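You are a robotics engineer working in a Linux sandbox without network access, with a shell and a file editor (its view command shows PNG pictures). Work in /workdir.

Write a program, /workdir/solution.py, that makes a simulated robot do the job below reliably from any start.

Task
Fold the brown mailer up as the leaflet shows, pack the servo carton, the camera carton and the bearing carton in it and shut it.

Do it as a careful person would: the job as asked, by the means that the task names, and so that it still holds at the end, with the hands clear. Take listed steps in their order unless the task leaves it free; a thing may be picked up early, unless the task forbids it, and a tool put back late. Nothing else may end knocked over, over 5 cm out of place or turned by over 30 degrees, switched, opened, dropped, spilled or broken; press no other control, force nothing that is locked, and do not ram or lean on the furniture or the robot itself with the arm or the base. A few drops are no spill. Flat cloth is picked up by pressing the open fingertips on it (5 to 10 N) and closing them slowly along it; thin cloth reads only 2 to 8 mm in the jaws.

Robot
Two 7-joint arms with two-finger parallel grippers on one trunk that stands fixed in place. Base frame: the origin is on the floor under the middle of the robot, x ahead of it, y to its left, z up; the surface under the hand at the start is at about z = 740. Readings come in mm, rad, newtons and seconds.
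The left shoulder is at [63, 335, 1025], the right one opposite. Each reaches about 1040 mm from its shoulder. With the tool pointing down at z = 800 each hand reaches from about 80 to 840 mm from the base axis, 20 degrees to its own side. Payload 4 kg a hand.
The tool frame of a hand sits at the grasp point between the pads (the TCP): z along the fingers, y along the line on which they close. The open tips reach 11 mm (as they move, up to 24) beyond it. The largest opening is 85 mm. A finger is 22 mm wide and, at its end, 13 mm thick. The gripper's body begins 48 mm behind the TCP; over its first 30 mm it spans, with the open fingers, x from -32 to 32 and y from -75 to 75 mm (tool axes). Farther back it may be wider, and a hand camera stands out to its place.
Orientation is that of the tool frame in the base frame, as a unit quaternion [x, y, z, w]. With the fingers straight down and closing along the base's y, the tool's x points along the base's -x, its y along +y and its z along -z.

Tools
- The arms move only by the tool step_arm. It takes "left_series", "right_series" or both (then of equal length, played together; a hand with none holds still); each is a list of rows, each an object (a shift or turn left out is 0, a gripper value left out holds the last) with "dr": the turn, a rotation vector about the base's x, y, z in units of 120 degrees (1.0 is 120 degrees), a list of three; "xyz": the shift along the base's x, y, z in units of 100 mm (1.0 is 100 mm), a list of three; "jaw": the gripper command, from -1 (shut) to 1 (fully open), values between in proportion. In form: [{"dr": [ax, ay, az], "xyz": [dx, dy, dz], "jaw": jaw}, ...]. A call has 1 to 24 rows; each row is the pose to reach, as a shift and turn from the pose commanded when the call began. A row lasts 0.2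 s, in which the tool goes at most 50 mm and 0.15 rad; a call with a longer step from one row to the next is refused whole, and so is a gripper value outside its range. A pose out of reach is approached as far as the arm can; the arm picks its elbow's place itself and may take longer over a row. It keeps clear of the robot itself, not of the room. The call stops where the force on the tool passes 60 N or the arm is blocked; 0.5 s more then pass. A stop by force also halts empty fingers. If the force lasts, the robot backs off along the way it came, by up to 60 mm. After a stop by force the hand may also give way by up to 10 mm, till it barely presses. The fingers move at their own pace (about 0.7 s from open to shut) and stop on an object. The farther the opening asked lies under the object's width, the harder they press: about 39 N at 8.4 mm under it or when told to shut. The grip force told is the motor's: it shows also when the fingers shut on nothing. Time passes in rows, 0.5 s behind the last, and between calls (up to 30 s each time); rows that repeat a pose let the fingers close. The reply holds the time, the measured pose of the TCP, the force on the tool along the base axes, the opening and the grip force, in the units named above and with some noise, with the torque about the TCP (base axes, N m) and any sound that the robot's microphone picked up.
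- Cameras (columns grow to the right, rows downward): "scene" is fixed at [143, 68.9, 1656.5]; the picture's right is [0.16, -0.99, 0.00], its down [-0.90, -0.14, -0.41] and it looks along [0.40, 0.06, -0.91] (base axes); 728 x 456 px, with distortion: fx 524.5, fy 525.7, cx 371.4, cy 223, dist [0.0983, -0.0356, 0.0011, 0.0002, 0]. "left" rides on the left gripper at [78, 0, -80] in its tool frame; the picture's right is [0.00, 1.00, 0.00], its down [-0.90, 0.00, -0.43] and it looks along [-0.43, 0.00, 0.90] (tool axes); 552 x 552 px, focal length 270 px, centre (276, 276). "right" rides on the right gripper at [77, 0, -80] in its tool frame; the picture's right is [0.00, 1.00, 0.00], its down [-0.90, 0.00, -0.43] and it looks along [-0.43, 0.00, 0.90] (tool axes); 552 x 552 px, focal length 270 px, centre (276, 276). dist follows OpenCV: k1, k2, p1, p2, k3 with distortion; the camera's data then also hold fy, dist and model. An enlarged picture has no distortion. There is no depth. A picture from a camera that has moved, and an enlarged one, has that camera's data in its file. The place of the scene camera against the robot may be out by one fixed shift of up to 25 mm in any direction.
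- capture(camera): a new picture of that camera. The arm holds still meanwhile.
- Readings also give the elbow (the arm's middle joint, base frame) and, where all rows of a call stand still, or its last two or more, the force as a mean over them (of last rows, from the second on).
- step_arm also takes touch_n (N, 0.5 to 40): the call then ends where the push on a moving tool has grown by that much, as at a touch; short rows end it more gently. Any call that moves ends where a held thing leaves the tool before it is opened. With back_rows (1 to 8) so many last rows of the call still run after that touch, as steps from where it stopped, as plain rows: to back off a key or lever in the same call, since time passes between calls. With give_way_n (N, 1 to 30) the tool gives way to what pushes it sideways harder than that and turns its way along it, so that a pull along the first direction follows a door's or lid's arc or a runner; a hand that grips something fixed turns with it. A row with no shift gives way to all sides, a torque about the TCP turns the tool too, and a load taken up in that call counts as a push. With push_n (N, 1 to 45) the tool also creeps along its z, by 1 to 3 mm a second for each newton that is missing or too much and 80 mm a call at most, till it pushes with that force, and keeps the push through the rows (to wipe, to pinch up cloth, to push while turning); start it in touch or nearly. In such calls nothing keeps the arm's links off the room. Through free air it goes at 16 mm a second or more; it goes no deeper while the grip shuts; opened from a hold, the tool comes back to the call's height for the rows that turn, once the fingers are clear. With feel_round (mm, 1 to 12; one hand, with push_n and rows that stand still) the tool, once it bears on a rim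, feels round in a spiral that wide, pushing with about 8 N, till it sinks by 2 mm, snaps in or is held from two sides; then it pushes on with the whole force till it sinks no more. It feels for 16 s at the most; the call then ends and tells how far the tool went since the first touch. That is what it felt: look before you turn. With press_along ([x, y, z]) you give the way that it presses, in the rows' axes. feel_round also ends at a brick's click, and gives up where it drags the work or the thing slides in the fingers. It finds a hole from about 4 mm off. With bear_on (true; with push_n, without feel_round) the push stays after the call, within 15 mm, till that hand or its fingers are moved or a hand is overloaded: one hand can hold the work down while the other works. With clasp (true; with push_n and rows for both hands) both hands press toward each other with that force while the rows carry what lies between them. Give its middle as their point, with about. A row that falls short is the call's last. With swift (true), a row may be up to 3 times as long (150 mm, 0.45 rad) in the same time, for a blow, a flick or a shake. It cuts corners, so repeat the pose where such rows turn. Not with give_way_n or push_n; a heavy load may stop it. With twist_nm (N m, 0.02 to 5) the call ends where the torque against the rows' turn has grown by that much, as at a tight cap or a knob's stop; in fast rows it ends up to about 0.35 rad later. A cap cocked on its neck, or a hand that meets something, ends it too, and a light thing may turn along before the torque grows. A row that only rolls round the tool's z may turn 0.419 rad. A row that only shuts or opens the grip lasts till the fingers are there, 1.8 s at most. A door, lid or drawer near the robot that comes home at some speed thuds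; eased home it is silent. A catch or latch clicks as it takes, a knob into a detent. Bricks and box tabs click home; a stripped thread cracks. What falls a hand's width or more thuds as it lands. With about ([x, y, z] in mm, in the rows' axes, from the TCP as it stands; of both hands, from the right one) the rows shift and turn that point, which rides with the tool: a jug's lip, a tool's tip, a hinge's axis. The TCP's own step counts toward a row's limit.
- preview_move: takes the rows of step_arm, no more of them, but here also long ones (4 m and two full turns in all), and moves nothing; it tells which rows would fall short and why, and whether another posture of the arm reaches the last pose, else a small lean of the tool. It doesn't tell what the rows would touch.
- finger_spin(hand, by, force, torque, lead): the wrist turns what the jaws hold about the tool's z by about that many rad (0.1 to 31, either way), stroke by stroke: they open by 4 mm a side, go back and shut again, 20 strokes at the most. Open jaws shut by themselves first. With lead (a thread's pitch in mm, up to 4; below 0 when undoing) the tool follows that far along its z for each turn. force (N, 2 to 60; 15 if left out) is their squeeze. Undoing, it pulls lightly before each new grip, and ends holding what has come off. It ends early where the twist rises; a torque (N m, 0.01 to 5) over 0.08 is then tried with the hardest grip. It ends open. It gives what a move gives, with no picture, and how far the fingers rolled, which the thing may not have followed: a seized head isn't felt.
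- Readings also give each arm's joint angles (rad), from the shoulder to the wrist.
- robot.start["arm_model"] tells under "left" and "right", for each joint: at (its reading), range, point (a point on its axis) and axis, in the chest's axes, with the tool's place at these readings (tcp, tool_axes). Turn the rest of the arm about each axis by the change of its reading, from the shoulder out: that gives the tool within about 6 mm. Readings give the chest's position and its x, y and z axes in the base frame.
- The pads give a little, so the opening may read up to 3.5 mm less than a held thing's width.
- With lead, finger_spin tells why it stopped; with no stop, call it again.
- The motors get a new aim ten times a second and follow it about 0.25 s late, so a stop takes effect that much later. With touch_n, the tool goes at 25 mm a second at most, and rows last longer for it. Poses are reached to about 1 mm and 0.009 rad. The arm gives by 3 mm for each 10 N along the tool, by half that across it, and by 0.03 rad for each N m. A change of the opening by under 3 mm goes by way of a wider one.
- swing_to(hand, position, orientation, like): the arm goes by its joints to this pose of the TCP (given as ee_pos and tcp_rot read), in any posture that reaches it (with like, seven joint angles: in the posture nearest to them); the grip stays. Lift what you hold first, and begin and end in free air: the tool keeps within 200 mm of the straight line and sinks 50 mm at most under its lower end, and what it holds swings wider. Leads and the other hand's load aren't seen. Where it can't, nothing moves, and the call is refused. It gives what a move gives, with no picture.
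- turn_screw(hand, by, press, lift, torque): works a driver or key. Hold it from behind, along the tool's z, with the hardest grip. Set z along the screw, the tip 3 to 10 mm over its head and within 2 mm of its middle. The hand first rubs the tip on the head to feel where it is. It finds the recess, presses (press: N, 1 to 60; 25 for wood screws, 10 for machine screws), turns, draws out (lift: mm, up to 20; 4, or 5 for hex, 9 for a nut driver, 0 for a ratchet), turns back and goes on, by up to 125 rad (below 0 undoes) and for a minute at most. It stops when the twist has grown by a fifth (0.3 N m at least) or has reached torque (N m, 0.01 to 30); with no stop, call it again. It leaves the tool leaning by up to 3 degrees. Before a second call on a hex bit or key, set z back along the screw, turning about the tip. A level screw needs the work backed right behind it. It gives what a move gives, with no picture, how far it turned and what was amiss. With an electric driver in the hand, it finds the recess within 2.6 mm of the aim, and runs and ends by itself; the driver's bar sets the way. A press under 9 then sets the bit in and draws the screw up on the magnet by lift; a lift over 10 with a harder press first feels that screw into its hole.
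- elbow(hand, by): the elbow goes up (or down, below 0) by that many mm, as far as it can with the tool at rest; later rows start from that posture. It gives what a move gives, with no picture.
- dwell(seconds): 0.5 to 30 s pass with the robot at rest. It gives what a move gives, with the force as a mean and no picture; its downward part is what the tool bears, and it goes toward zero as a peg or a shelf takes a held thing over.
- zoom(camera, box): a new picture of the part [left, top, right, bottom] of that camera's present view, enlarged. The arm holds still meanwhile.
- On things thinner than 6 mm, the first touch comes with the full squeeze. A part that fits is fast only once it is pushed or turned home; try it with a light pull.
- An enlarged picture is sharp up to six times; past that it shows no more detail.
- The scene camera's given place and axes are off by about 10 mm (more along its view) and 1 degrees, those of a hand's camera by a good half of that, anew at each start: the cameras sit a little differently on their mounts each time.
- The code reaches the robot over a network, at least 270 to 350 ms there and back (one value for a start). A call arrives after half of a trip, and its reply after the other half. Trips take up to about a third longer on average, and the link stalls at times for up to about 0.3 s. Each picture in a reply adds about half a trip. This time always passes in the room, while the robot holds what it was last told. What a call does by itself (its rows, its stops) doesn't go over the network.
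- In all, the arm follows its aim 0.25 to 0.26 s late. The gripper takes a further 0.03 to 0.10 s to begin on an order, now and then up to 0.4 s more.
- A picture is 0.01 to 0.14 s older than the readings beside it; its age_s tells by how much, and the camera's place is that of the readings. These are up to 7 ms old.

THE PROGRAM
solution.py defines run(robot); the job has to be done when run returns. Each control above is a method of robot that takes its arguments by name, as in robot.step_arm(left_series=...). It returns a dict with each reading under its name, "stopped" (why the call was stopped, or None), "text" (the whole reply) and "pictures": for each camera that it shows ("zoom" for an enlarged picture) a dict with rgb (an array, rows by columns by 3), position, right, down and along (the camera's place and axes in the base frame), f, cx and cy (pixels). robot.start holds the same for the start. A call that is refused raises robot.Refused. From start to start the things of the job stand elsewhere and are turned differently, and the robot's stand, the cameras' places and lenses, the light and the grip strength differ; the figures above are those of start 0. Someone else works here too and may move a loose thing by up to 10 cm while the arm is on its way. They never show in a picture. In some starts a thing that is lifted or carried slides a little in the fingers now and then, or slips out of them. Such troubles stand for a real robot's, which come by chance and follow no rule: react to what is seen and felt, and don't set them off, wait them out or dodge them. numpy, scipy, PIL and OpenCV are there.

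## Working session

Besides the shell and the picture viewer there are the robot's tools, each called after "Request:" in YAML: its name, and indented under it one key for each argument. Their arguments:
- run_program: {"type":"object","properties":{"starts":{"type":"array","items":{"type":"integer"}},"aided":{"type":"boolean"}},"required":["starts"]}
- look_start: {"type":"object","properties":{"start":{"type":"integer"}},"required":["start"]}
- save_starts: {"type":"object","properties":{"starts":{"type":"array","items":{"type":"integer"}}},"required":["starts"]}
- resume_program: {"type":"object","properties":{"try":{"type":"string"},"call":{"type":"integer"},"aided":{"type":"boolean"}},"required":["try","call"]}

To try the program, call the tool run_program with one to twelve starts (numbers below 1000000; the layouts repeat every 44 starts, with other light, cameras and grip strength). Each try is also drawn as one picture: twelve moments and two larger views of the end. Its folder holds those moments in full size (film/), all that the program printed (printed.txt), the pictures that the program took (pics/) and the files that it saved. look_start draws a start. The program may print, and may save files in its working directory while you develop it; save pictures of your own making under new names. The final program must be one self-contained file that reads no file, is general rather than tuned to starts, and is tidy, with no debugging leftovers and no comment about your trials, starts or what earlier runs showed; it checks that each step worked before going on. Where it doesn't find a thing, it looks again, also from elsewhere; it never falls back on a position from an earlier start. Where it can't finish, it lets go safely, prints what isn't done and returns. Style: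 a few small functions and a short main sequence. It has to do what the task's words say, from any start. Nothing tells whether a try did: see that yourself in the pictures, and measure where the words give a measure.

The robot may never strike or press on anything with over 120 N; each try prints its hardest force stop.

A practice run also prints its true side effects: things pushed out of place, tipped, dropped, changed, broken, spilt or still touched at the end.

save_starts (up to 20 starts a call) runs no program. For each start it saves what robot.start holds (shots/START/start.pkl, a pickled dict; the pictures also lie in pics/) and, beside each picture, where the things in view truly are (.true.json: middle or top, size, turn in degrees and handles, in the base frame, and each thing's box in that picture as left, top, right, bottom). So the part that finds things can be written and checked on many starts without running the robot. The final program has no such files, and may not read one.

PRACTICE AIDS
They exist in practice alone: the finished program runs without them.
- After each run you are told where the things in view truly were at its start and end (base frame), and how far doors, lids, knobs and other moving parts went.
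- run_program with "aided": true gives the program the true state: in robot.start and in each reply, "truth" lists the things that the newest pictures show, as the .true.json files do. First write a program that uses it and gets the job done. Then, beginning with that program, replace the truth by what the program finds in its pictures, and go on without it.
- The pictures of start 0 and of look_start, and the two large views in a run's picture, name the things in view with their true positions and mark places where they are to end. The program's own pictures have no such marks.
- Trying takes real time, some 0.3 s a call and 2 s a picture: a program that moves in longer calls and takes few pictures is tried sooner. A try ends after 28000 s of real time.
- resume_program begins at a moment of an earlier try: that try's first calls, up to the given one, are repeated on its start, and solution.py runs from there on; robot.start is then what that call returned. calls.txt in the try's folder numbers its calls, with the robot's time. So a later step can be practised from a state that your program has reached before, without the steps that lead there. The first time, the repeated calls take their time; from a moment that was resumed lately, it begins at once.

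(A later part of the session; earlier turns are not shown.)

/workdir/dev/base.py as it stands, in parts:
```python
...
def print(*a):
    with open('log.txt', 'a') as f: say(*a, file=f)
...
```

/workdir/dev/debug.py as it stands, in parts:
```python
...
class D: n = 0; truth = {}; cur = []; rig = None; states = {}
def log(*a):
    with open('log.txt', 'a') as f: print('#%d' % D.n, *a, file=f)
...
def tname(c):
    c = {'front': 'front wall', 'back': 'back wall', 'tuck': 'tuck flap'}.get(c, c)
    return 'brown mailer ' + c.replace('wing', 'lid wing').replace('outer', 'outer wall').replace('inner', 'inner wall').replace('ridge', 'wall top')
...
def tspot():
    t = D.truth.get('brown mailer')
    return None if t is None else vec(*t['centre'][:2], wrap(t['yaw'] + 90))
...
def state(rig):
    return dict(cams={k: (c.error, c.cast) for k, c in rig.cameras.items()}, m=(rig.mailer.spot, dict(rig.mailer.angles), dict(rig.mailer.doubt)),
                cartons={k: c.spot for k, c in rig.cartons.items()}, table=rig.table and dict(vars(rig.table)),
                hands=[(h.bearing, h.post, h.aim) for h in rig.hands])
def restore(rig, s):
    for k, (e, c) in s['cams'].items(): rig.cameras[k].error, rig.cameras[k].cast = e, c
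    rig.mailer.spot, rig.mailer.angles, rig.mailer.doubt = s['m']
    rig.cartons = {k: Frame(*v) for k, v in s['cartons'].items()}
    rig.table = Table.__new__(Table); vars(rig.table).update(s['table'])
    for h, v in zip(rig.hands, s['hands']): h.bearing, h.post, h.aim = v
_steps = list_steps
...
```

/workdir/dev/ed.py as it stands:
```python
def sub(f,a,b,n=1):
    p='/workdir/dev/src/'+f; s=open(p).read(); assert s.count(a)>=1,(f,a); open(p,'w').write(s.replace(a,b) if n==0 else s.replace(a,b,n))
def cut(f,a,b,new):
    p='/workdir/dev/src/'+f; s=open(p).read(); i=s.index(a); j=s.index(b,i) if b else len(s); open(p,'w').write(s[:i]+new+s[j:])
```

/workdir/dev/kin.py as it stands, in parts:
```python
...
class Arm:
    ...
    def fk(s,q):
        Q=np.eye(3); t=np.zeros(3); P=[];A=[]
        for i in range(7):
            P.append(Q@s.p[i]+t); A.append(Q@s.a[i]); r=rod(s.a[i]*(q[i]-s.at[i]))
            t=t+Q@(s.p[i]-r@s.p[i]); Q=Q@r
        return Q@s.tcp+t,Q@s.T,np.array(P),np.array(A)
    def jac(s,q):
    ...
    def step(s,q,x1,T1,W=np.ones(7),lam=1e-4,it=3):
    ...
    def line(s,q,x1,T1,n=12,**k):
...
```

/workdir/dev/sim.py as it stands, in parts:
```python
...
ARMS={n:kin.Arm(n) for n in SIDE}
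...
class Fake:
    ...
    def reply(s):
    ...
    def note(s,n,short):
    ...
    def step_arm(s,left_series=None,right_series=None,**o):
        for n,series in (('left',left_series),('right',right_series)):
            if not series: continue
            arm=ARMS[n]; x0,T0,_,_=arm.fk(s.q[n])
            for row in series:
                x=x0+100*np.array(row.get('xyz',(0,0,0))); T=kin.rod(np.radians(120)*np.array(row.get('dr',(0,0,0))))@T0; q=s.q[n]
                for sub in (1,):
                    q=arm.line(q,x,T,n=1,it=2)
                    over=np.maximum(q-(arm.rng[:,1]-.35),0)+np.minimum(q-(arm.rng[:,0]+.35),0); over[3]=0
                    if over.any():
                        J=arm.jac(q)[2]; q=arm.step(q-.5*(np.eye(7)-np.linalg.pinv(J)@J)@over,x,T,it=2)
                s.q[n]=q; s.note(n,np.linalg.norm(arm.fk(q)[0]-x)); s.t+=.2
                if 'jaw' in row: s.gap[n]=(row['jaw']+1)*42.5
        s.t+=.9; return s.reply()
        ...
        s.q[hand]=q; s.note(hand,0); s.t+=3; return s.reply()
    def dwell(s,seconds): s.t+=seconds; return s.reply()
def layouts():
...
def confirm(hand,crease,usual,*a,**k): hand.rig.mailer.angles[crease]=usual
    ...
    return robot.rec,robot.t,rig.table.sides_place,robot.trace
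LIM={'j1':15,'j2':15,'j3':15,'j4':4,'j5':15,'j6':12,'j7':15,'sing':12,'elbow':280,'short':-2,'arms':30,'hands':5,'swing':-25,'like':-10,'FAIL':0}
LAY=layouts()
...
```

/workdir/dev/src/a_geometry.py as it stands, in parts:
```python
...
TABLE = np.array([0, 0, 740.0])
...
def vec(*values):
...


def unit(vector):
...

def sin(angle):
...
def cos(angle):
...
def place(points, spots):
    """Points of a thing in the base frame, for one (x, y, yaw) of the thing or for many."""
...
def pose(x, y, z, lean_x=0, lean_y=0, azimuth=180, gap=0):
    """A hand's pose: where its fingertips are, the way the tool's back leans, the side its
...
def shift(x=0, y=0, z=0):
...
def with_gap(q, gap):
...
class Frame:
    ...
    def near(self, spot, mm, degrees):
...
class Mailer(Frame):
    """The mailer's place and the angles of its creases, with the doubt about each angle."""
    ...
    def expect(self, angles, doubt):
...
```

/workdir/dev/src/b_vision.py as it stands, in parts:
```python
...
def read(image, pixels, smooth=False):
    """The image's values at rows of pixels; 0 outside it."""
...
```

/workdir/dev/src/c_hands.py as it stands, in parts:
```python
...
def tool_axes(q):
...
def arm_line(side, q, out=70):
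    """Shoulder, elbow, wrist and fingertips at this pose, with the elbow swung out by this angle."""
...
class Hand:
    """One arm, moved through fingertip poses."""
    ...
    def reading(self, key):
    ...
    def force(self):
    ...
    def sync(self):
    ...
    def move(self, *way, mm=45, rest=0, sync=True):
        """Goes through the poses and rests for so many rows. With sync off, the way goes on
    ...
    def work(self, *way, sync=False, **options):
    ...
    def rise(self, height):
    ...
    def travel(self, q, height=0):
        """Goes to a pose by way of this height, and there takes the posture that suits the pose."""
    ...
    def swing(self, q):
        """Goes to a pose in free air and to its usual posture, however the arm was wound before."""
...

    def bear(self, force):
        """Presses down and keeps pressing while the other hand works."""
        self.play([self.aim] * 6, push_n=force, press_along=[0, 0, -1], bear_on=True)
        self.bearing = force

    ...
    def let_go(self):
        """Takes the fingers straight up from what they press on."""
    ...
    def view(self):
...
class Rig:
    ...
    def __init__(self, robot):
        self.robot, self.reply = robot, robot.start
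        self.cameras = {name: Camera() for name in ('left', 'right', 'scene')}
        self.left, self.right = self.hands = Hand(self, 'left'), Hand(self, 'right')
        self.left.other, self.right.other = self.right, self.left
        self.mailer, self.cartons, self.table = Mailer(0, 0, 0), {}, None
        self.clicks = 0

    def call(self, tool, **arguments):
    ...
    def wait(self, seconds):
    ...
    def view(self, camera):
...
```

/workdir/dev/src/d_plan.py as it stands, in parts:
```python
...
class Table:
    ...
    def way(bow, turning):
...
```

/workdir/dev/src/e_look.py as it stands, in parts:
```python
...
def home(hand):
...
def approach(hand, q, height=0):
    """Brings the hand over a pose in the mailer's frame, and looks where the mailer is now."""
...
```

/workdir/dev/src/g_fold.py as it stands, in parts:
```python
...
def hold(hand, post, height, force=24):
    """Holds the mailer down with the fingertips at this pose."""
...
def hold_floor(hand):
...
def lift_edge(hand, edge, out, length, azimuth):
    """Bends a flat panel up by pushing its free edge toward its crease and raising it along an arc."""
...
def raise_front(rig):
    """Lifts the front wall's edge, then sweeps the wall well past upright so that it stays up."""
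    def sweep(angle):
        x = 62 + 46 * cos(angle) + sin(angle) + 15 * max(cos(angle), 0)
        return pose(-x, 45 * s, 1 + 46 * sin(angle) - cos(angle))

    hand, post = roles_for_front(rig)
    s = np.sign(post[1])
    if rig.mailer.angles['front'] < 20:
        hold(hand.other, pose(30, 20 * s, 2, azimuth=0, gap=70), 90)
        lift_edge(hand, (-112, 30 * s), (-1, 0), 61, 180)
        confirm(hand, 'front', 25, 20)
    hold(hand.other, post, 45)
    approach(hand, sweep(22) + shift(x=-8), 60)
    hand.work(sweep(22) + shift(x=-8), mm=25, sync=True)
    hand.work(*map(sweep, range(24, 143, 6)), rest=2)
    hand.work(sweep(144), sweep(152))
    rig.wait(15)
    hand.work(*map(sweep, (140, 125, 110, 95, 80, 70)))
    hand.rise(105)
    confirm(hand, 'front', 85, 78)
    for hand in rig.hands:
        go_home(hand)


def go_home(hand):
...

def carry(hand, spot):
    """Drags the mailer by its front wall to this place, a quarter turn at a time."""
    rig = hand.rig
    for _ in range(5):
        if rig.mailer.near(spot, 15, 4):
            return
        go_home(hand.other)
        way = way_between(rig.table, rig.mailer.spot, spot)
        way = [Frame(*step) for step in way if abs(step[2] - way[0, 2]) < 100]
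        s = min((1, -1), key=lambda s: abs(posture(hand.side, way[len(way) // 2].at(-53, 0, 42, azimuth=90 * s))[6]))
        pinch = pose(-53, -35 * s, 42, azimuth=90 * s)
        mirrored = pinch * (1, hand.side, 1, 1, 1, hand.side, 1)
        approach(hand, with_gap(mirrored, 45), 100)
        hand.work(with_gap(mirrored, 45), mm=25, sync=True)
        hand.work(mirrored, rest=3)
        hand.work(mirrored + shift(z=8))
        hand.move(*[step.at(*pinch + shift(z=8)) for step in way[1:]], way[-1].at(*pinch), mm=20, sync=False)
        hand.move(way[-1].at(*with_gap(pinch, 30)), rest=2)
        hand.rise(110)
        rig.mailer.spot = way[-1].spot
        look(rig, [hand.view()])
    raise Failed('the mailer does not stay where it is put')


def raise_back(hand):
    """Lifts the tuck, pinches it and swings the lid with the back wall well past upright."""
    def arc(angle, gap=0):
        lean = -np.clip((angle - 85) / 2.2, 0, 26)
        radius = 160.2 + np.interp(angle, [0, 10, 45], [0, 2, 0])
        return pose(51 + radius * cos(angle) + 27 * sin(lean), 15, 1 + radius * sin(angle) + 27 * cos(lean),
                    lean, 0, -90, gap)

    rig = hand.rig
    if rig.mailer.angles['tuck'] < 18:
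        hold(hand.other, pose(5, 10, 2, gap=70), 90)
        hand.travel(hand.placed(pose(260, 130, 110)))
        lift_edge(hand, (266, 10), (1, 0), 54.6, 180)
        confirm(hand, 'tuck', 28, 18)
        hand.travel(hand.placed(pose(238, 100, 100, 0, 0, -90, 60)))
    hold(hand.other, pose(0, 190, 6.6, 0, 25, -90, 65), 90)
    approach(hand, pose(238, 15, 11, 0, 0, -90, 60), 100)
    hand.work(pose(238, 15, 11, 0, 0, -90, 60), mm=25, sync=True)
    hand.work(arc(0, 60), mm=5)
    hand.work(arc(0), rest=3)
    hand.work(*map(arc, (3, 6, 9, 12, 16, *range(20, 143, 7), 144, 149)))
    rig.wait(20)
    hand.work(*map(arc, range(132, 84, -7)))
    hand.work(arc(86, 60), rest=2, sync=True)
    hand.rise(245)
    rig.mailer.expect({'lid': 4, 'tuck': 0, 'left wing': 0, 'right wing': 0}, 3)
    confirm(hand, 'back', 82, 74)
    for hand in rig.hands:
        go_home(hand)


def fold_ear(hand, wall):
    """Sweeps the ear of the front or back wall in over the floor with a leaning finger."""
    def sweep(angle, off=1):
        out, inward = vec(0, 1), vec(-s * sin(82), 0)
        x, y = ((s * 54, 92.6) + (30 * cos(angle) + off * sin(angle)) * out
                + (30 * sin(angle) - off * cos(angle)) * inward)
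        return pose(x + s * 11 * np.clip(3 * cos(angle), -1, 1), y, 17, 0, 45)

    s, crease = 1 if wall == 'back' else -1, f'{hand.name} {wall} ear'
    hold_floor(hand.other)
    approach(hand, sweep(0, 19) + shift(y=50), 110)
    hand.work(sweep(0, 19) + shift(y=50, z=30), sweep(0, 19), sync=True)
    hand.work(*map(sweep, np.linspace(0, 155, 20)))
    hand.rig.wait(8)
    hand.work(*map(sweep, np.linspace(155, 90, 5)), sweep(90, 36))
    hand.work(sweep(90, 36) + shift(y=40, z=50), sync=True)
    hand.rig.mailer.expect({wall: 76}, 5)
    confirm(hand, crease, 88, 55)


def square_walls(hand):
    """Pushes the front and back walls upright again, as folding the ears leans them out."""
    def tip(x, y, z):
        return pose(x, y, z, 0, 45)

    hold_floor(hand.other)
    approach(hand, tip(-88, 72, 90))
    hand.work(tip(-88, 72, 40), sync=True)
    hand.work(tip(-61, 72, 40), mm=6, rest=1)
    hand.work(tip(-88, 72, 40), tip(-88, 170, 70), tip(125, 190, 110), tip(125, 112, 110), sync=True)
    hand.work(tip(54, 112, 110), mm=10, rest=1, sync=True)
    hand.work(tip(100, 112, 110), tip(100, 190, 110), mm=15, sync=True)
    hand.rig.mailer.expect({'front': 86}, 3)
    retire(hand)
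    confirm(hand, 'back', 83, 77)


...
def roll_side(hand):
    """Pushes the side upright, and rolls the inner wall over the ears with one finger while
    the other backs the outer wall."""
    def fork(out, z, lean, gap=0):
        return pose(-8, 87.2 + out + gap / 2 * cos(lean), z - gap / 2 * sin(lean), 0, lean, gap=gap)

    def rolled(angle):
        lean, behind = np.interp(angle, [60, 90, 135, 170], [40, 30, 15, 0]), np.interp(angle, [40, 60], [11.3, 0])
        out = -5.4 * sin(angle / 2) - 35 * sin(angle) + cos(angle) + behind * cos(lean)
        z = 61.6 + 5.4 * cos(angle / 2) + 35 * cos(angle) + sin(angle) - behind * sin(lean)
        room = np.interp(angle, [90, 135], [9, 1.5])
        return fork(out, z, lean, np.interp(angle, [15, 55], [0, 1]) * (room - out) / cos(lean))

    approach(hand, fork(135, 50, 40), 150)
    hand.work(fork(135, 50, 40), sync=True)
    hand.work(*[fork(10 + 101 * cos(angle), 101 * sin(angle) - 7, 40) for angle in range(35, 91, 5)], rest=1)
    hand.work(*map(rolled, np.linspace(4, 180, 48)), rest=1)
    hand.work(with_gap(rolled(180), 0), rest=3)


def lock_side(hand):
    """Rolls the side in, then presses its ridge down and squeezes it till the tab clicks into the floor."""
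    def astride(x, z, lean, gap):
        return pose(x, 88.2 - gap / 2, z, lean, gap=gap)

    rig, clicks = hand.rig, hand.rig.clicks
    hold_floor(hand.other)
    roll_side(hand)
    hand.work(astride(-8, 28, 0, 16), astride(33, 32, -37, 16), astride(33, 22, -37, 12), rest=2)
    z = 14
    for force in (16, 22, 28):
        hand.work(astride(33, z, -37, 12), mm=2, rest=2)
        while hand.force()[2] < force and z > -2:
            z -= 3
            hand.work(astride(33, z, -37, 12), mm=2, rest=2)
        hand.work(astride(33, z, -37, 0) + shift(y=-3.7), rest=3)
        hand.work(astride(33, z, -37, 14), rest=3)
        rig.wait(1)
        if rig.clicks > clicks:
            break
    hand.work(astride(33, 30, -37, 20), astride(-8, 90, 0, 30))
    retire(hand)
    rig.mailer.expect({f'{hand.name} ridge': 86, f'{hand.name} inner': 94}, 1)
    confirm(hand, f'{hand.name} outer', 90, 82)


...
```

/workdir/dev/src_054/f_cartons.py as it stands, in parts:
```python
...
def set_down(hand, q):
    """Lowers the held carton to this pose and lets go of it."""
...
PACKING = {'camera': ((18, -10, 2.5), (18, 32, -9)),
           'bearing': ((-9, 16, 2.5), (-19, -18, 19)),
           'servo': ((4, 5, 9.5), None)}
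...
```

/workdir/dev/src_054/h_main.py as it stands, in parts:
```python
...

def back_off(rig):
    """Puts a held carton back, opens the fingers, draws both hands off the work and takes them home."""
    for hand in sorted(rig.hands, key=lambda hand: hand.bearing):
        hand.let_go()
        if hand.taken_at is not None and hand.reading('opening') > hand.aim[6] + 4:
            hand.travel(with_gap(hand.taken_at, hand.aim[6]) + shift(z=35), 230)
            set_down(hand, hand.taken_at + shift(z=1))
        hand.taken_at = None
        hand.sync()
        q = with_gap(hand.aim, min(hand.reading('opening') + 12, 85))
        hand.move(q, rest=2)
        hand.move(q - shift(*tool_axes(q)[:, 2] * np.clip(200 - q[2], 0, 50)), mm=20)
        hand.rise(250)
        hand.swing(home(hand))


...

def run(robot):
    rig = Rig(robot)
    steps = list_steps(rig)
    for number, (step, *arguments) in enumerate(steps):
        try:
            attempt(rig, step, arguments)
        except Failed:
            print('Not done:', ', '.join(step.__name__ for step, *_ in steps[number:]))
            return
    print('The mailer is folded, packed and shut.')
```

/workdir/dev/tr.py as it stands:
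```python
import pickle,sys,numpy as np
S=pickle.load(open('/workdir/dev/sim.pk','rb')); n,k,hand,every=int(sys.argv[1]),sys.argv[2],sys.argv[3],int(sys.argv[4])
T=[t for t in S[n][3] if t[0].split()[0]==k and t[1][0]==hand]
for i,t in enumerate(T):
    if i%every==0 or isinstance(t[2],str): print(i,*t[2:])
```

```bash
cd /workdir/dev; python3 - <<'E'
from ed import *
sub('c_hands.py','''    def bear(self, force):''','''    def lower_elbow(self):
        """Takes the elbow out again where it has crept up, which keeps the wrist from straightening."""
        by = TABLE[2] + arm_line(self.side, self.aim)[1, 2] - self.reading('elbow')[2]
        if by < -30:
            self.rig.call('elbow', hand=self.name, by=by)

    def bear(self, force):''')
sub('g_fold.py','''    hand.work(*map(sweep, np.linspace(0, 155, 20)))
''','''    hand.lower_elbow()
    hand.work(*map(sweep, np.linspace(0, 155, 20)))
''')
sub('g_fold.py','''    hand.work(*map(rolled, np.linspace(4, 180, 48)), rest=1)
    hand.work(with_gap(rolled(180), 0), rest=3)
''','''    hand.lower_elbow()
    hand.work(*map(rolled, np.linspace(4, 180, 48)), rest=1)
    hand.work(with_gap(rolled(180), 0), rest=3)
    hand.lower_elbow()
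''')
s=open('sim.py').read()
s=s.replace("    def dwell(s","""    def elbow(s,hand,by):
        arm=ARMS[hand]; q=s.q[hand]; x,T,P,_=arm.fk(q); z=P[3][2]+by
        for _ in range(30):
            e=z-arm.fk(q)[2][3][2]
            if abs(e)<3: break
            n=np.linalg.svd(arm.jac(q)[2])[2][-1]; g=(arm.fk(q+1e-3*n)[2][3][2]-arm.fk(q)[2][3][2])/1e-3
            q=arm.step(q+n*np.clip(e/g,-.1,.1),x,T,it=2)
        s.q[hand]=q; s.note(hand,0); s.trace.append((s.key,hand,'ELBOW',round(by),np.degrees(q).round())); s.t+=2; return s.reply()
    def dwell(s""").replace("q=arm.line(q,x,T,n=1,it=2)","q=arm.line(q,x,T,n=1 if abs(q[5])>.6 else 3,it=2)").replace("'sing':12","'sing':20").replace("'elbow':280","'elbow':200").replace("'arms':30","'arms':8").replace("'hands':5","'hands':0")
open('sim.py','w').write(s)
E
python3 sim.py 0:99 0 1 4 5 10 11 14 25 29 35 39 43; python3 tr.py 1 14 l 12
```

```text
0 survey | swing(12) -211@10 -151@5 -142@4
1 make_room | Rj7(1) 9@4
2 raise_front | Lj4(1) 2@25 | Lj6(1) 8@0 | Lj7(4) 6@11 9@25 9@43 | arms(2) 2@4 5@14
3 make_room | 
4 move_to | Lj6(1) 9@0
5 raise_back | Lj4(1) 4@43
6 move_to | 
7 fold_ear | Lj7(5) 13@39 15@4 15@11 | Lsing(2) 16@1 16@35
8 fold_ear | Lsing(6) 3@1 3@35 17@4
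9 fold_ear | Rj7(2) 13@1 13@35
10 fold_ear | Rsing(5) 13@0 13@5 13@10
11 square_wall | 
12 raise_side | 
13 raise_side | 
14 lock_side | 
15 lock_side | 
16 pack | 
17 pack | Rj7(1) 6@1
18 pack | Rj7(1) 11@35
19 fold_tuck | Rj7(5) 12@0 12@5 12@10
20 fold_wing | 
21 fold_wing | Lj7(7) 5@1 5@35 9@4
22 shut | 
23 go_home | 
24 go_home | 
time 1379.0
0 [-60  57 -98 118  54  73 111] 216
5 SWING 9 [ -77.   82. -104.  117.   52.   67.  129.] [-80.  65. -88. 117.  33.  52. 150.] [408. 336. 908.]
12 [-69  68 -74 124  45  34 143] 192
24 ELBOW -51 [-60.  69. -81. 124.  57.  34. 120.]
36 [-55  68 -77 125  61  29 116] 106
48 [-44  60 -69 124  64  28 106] 80
60 [-29  54 -64 119  62  39  98] 58
72 [-16  52 -59 112  58  52  94] 44
79 ELBOW -109 [-23.  69. -81. 112.  74.  74.  83.]
84 [ -9  62 -69 131 104  77  44] 40
96 [ -2  66 -62 136 115  84  32] 41
108 [ -2  68 -61 136 116  85  31] 42
120 [ -2  69 -60 136 118  85  30] 46
132 [-21  58 -80 114  71  71  80] 47
```

```bash
cd /workdir/dev; python3 - <<'E'
from ed import *
sub('c_hands.py','arm_line(self.side, self.aim)[1, 2]','arm_line(self.side, self.aim, 85)[1, 2]')
sub('c_hands.py','''"""Takes the elbow out again where it has crept up, which keeps the wrist from straightening."""''','''"""Takes the elbow well out, which keeps the wrist from straightening."""''')
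E
python3 sim.py 7:16 0 1 4 5 10 11 35 39; python3 tr.py 1 8 l 3
```

```text
7 fold_ear | Lj7(3) 13@39 15@4 15@11
8 fold_ear | 
9 fold_ear | Rj7(2) 13@1 13@35
10 fold_ear | 
11 square_wall | 
12 raise_side | 
13 raise_side | 
14 lock_side | 
15 lock_side | 
time 663.0
0 [-71  82 -92 116  52  52 134] 208
3 [-81  79 -92 135  55  44 127] 221
6 [-74  83 -76 137  76  33 118] 187
9 ELBOW -64 [-70.  92. -79. 138.  89.  40. 105.]
12 [-69  92 -80 133  84  41 110] 155
15 [-67  92 -81 132  83  41 111] 147
18 [-65  92 -81 130  84  40 109] 136
21 [-63  92 -81 128  84  40 109] 122
24 [-60  91 -81 126  84  40 107] 109
27 [-58  91 -81 128  88  39 103] 99
30 [-58  91 -80 129  90  38 100] 95
33 [-61  91 -81 127  84  40 108] 113
36 [-72  90 -86 127  70  46 123] 176
```

```bash
cd /workdir/dev; python3 - <<'E'
from ed import *
cut('g_fold.py','def raise_back','def fold_ear','''def raise_back(hand):
    """Lifts the tuck, pinches it and swings the lid with the back wall well past upright."""
    def arc(angle, gap=0):
        lean = -np.clip((angle - 85) / 2.2, 0, 26)
        radius = 160.2 + np.interp(angle, [0, 10, 45], [0, 2, 0])
        return pose(51 + radius * cos(angle) + 27 * sin(lean), 15, 1 + radius * sin(angle) + 27 * cos(lean),
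                    lean, 0, -90, gap)

    rig, angles = hand.rig, hand.rig.mailer.angles
    first = np.clip(angles['back'] + .6 * angles['lid'], 0, 85)
    straddle = arc(first, 60) + shift(x=27 * cos(first), z=-17 * cos(first))
    if first + angles['tuck'] < 18:
        hold(hand.other, pose(5, 10, 2, gap=70), 90)
        lift_edge(hand, (266, 10), (1, 0), 54.6, 180)
        confirm(hand, 'tuck', 28, 18)
    hold(hand.other, pose(0, 190, 6.6, 0, 25, -90, 65), 90)
    approach(hand, straddle, straddle[2] + 90)
    hand.work(straddle, mm=25, sync=True)
    hand.work(arc(first, 60), mm=5)
    hand.work(arc(first), rest=3)
    hand.work(*[arc(angle) for angle in (3, 6, 9, 12, 16, *range(20, 143, 7), 144, 149) if angle > first])
    rig.wait(20)
    hand.work(*map(arc, range(132, 84, -7)))
    hand.work(arc(86, 60), rest=2, sync=True)
    hand.rise(245)
    rig.mailer.expect({'lid': 7, 'tuck': 0, 'left wing': 0, 'right wing': 0}, 4)
    confirm(hand, 'back', 82, 72)
    for hand in rig.hands:
        go_home(hand)


''')
sub('g_fold.py',"confirm(hand, 'back', 83, 77)","confirm(hand, 'back', 82, 72)")
sub('g_fold.py',"confirm(hand, 'front', 85, 78)","confirm(hand, 'front', 85, 74)")
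cut('g_fold.py','def carry','        go_home(hand.other)','''def carry(hand, spot):
    """Drags the mailer by its front wall to this place, a quarter turn at a time."""
    rig = hand.rig
    for _ in range(5):
        if rig.mailer.near(spot, 20, 5):
            return
''')
sub('g_fold.py','''    rig, clicks = hand.rig, hand.rig.clicks
    hold_floor(hand.other)
''','''    rig, clicks = hand.rig, hand.rig.clicks
    hold_floor(hand.other)
''')
cut('h_main.py','def back_off','def run(','''def draw_back(hand):
    """Puts a held carton back, opens the fingers, draws them off the work and takes them home."""
    hand.let_go()
    taken_at, hand.taken_at = hand.taken_at, None
    if taken_at is not None and hand.reading('opening') > hand.aim[6] + 4:
        hand.travel(with_gap(taken_at, hand.aim[6]) + shift(z=35), 100)
        set_down(hand, taken_at + shift(z=1))
    hand.sync()
    q = with_gap(hand.aim, min(hand.reading('opening') + 12, 85))
    hand.move(q, rest=2)
    hand.move(q - shift(*tool_axes(q)[:, 2] * np.clip(200 - q[2], 0, 50)), mm=20)
    go_home(hand)


def back_off(rig):
    """Clears both hands of the work, the one that holds it down last."""
    for hand in sorted(rig.hands, key=lambda hand: hand.bearing):
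        for clear in (draw_back, draw_back, lambda hand: hand.swing(home(hand))):
            try:
                clear(hand)
                break
            except Failed as why:
                print(f'backing off: {why}')


def attempt(rig, step, arguments):
    """Does a step with the mailer in its place; where that fails, backs off and tries again."""
    for tries_left in (3, 2, 1, 0):
        try:
            if rig.station is not None:
                carry(rig.right, rig.station)
            return step(*arguments)
        except Failed as why:
            print(f'{step.__name__}: {why}')
            back_off(rig)
            if not tries_left:
                raise


def move_on(rig):
    """Takes the mailer to the place for the next folds."""
    rig.station = rig.table.sides_place if rig.mailer.angles['back'] > 60 else rig.table.back_place
    carry(rig.right, rig.station)


def list_steps(rig):
    left, right = rig.hands
    return [
        (survey, rig), (make_room, rig), (raise_front, rig),
        (make_room, rig), (move_on, rig), (raise_back, left), (move_on, rig),
        (fold_ear, left, 'back'), (fold_ear, left, 'front'), (fold_ear, right, 'back'), (fold_ear, right, 'front'),
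        (square_walls, right), (raise_side, right), (raise_side, left), (lock_side, left), (lock_side, right),
        *[(pack, right, name) for name in PACKING],
        (fold_tuck, left), (fold_wing, left), (fold_wing, right), (shut, right),
        (go_home, left), (go_home, right)]


''')
sub('c_hands.py','self.mailer, self.cartons, self.table = Mailer(0, 0, 0), {}, None','self.mailer, self.cartons, self.table, self.station = Mailer(0, 0, 0), {}, None, None')
s=open('debug.py').read()
s=s.replace("hands=[(h.bearing","station=rig.station, hands=[(h.bearing").replace("    for h, v in zip(rig.hands, s['hands'])","    rig.station = s.get('station')\n    for h, v in zip(rig.hands, s['hands'])")
open('debug.py','w').write(s)
E
cat > x_back.py <<'E'

_work = Hand.work
def work(self, *way, **o):
    if D.k == 6 and len(way) > 20 and way[-1][2] > 80 and way[-1][0] < 0:
        for k in range(0, len(way), 4):
            _work(self, *way[k:k + 4], **o); self.rig.view('scene'); f = self.force(); m = self.rig.mailer; fl = place([f], (0, 0, -m.spot[2]))[0]
            q = way[min(k + 3, len(way) - 1)]; r = unit(vec(q[0] - 51, 0, q[2] - 28)); t = D.truth
            log('  ARC', q[[0, 2]], 'radial %.1f tang %.1f' % (fl @ r, fl @ vec(-r[2], 0, r[0])), 'op', self.reading('opening'), *['%s %.0f' % (c, t[tname(c)]['now']) for c in ('back', 'lid', 'tuck') if tname(c) in t and t[tname(c)]['n'] == D.n], 'z', t['brown mailer']['centre'][2], tspot())
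    else: _work(self, *way, **o)
Hand.work = work
E
cd ..; python3 dev/sim.py 0:99 0 11; dev/mk 0: fail=2 extra=dev/x_back.py
```

```text
0 survey | swing(2) -137@0 -43@11
1 make_room | 
2 raise_front | Lj6(1) 8@0 | Lj7(1) 6@11
3 make_room | 
4 move_on | Lj6(1) 9@0
5 raise_back | 
6 move_on | 
7 fold_ear | Lj7(1) 15@11
8 fold_ear | 
9 fold_ear | 
10 fold_ear | 
11 square_wall | 
12 raise_side | 
13 raise_side | 
14 lock_side | 
15 lock_side | 
16 pack | 
17 pack | 
18 pack | 
19 fold_tuck | Rj7(1) 12@0
20 fold_wing | 
21 fold_wing | Lj7(1) 9@11
22 shut | 
23 go_home | 
24 go_home | 
time 1365.0
1460 lines 16:44
```

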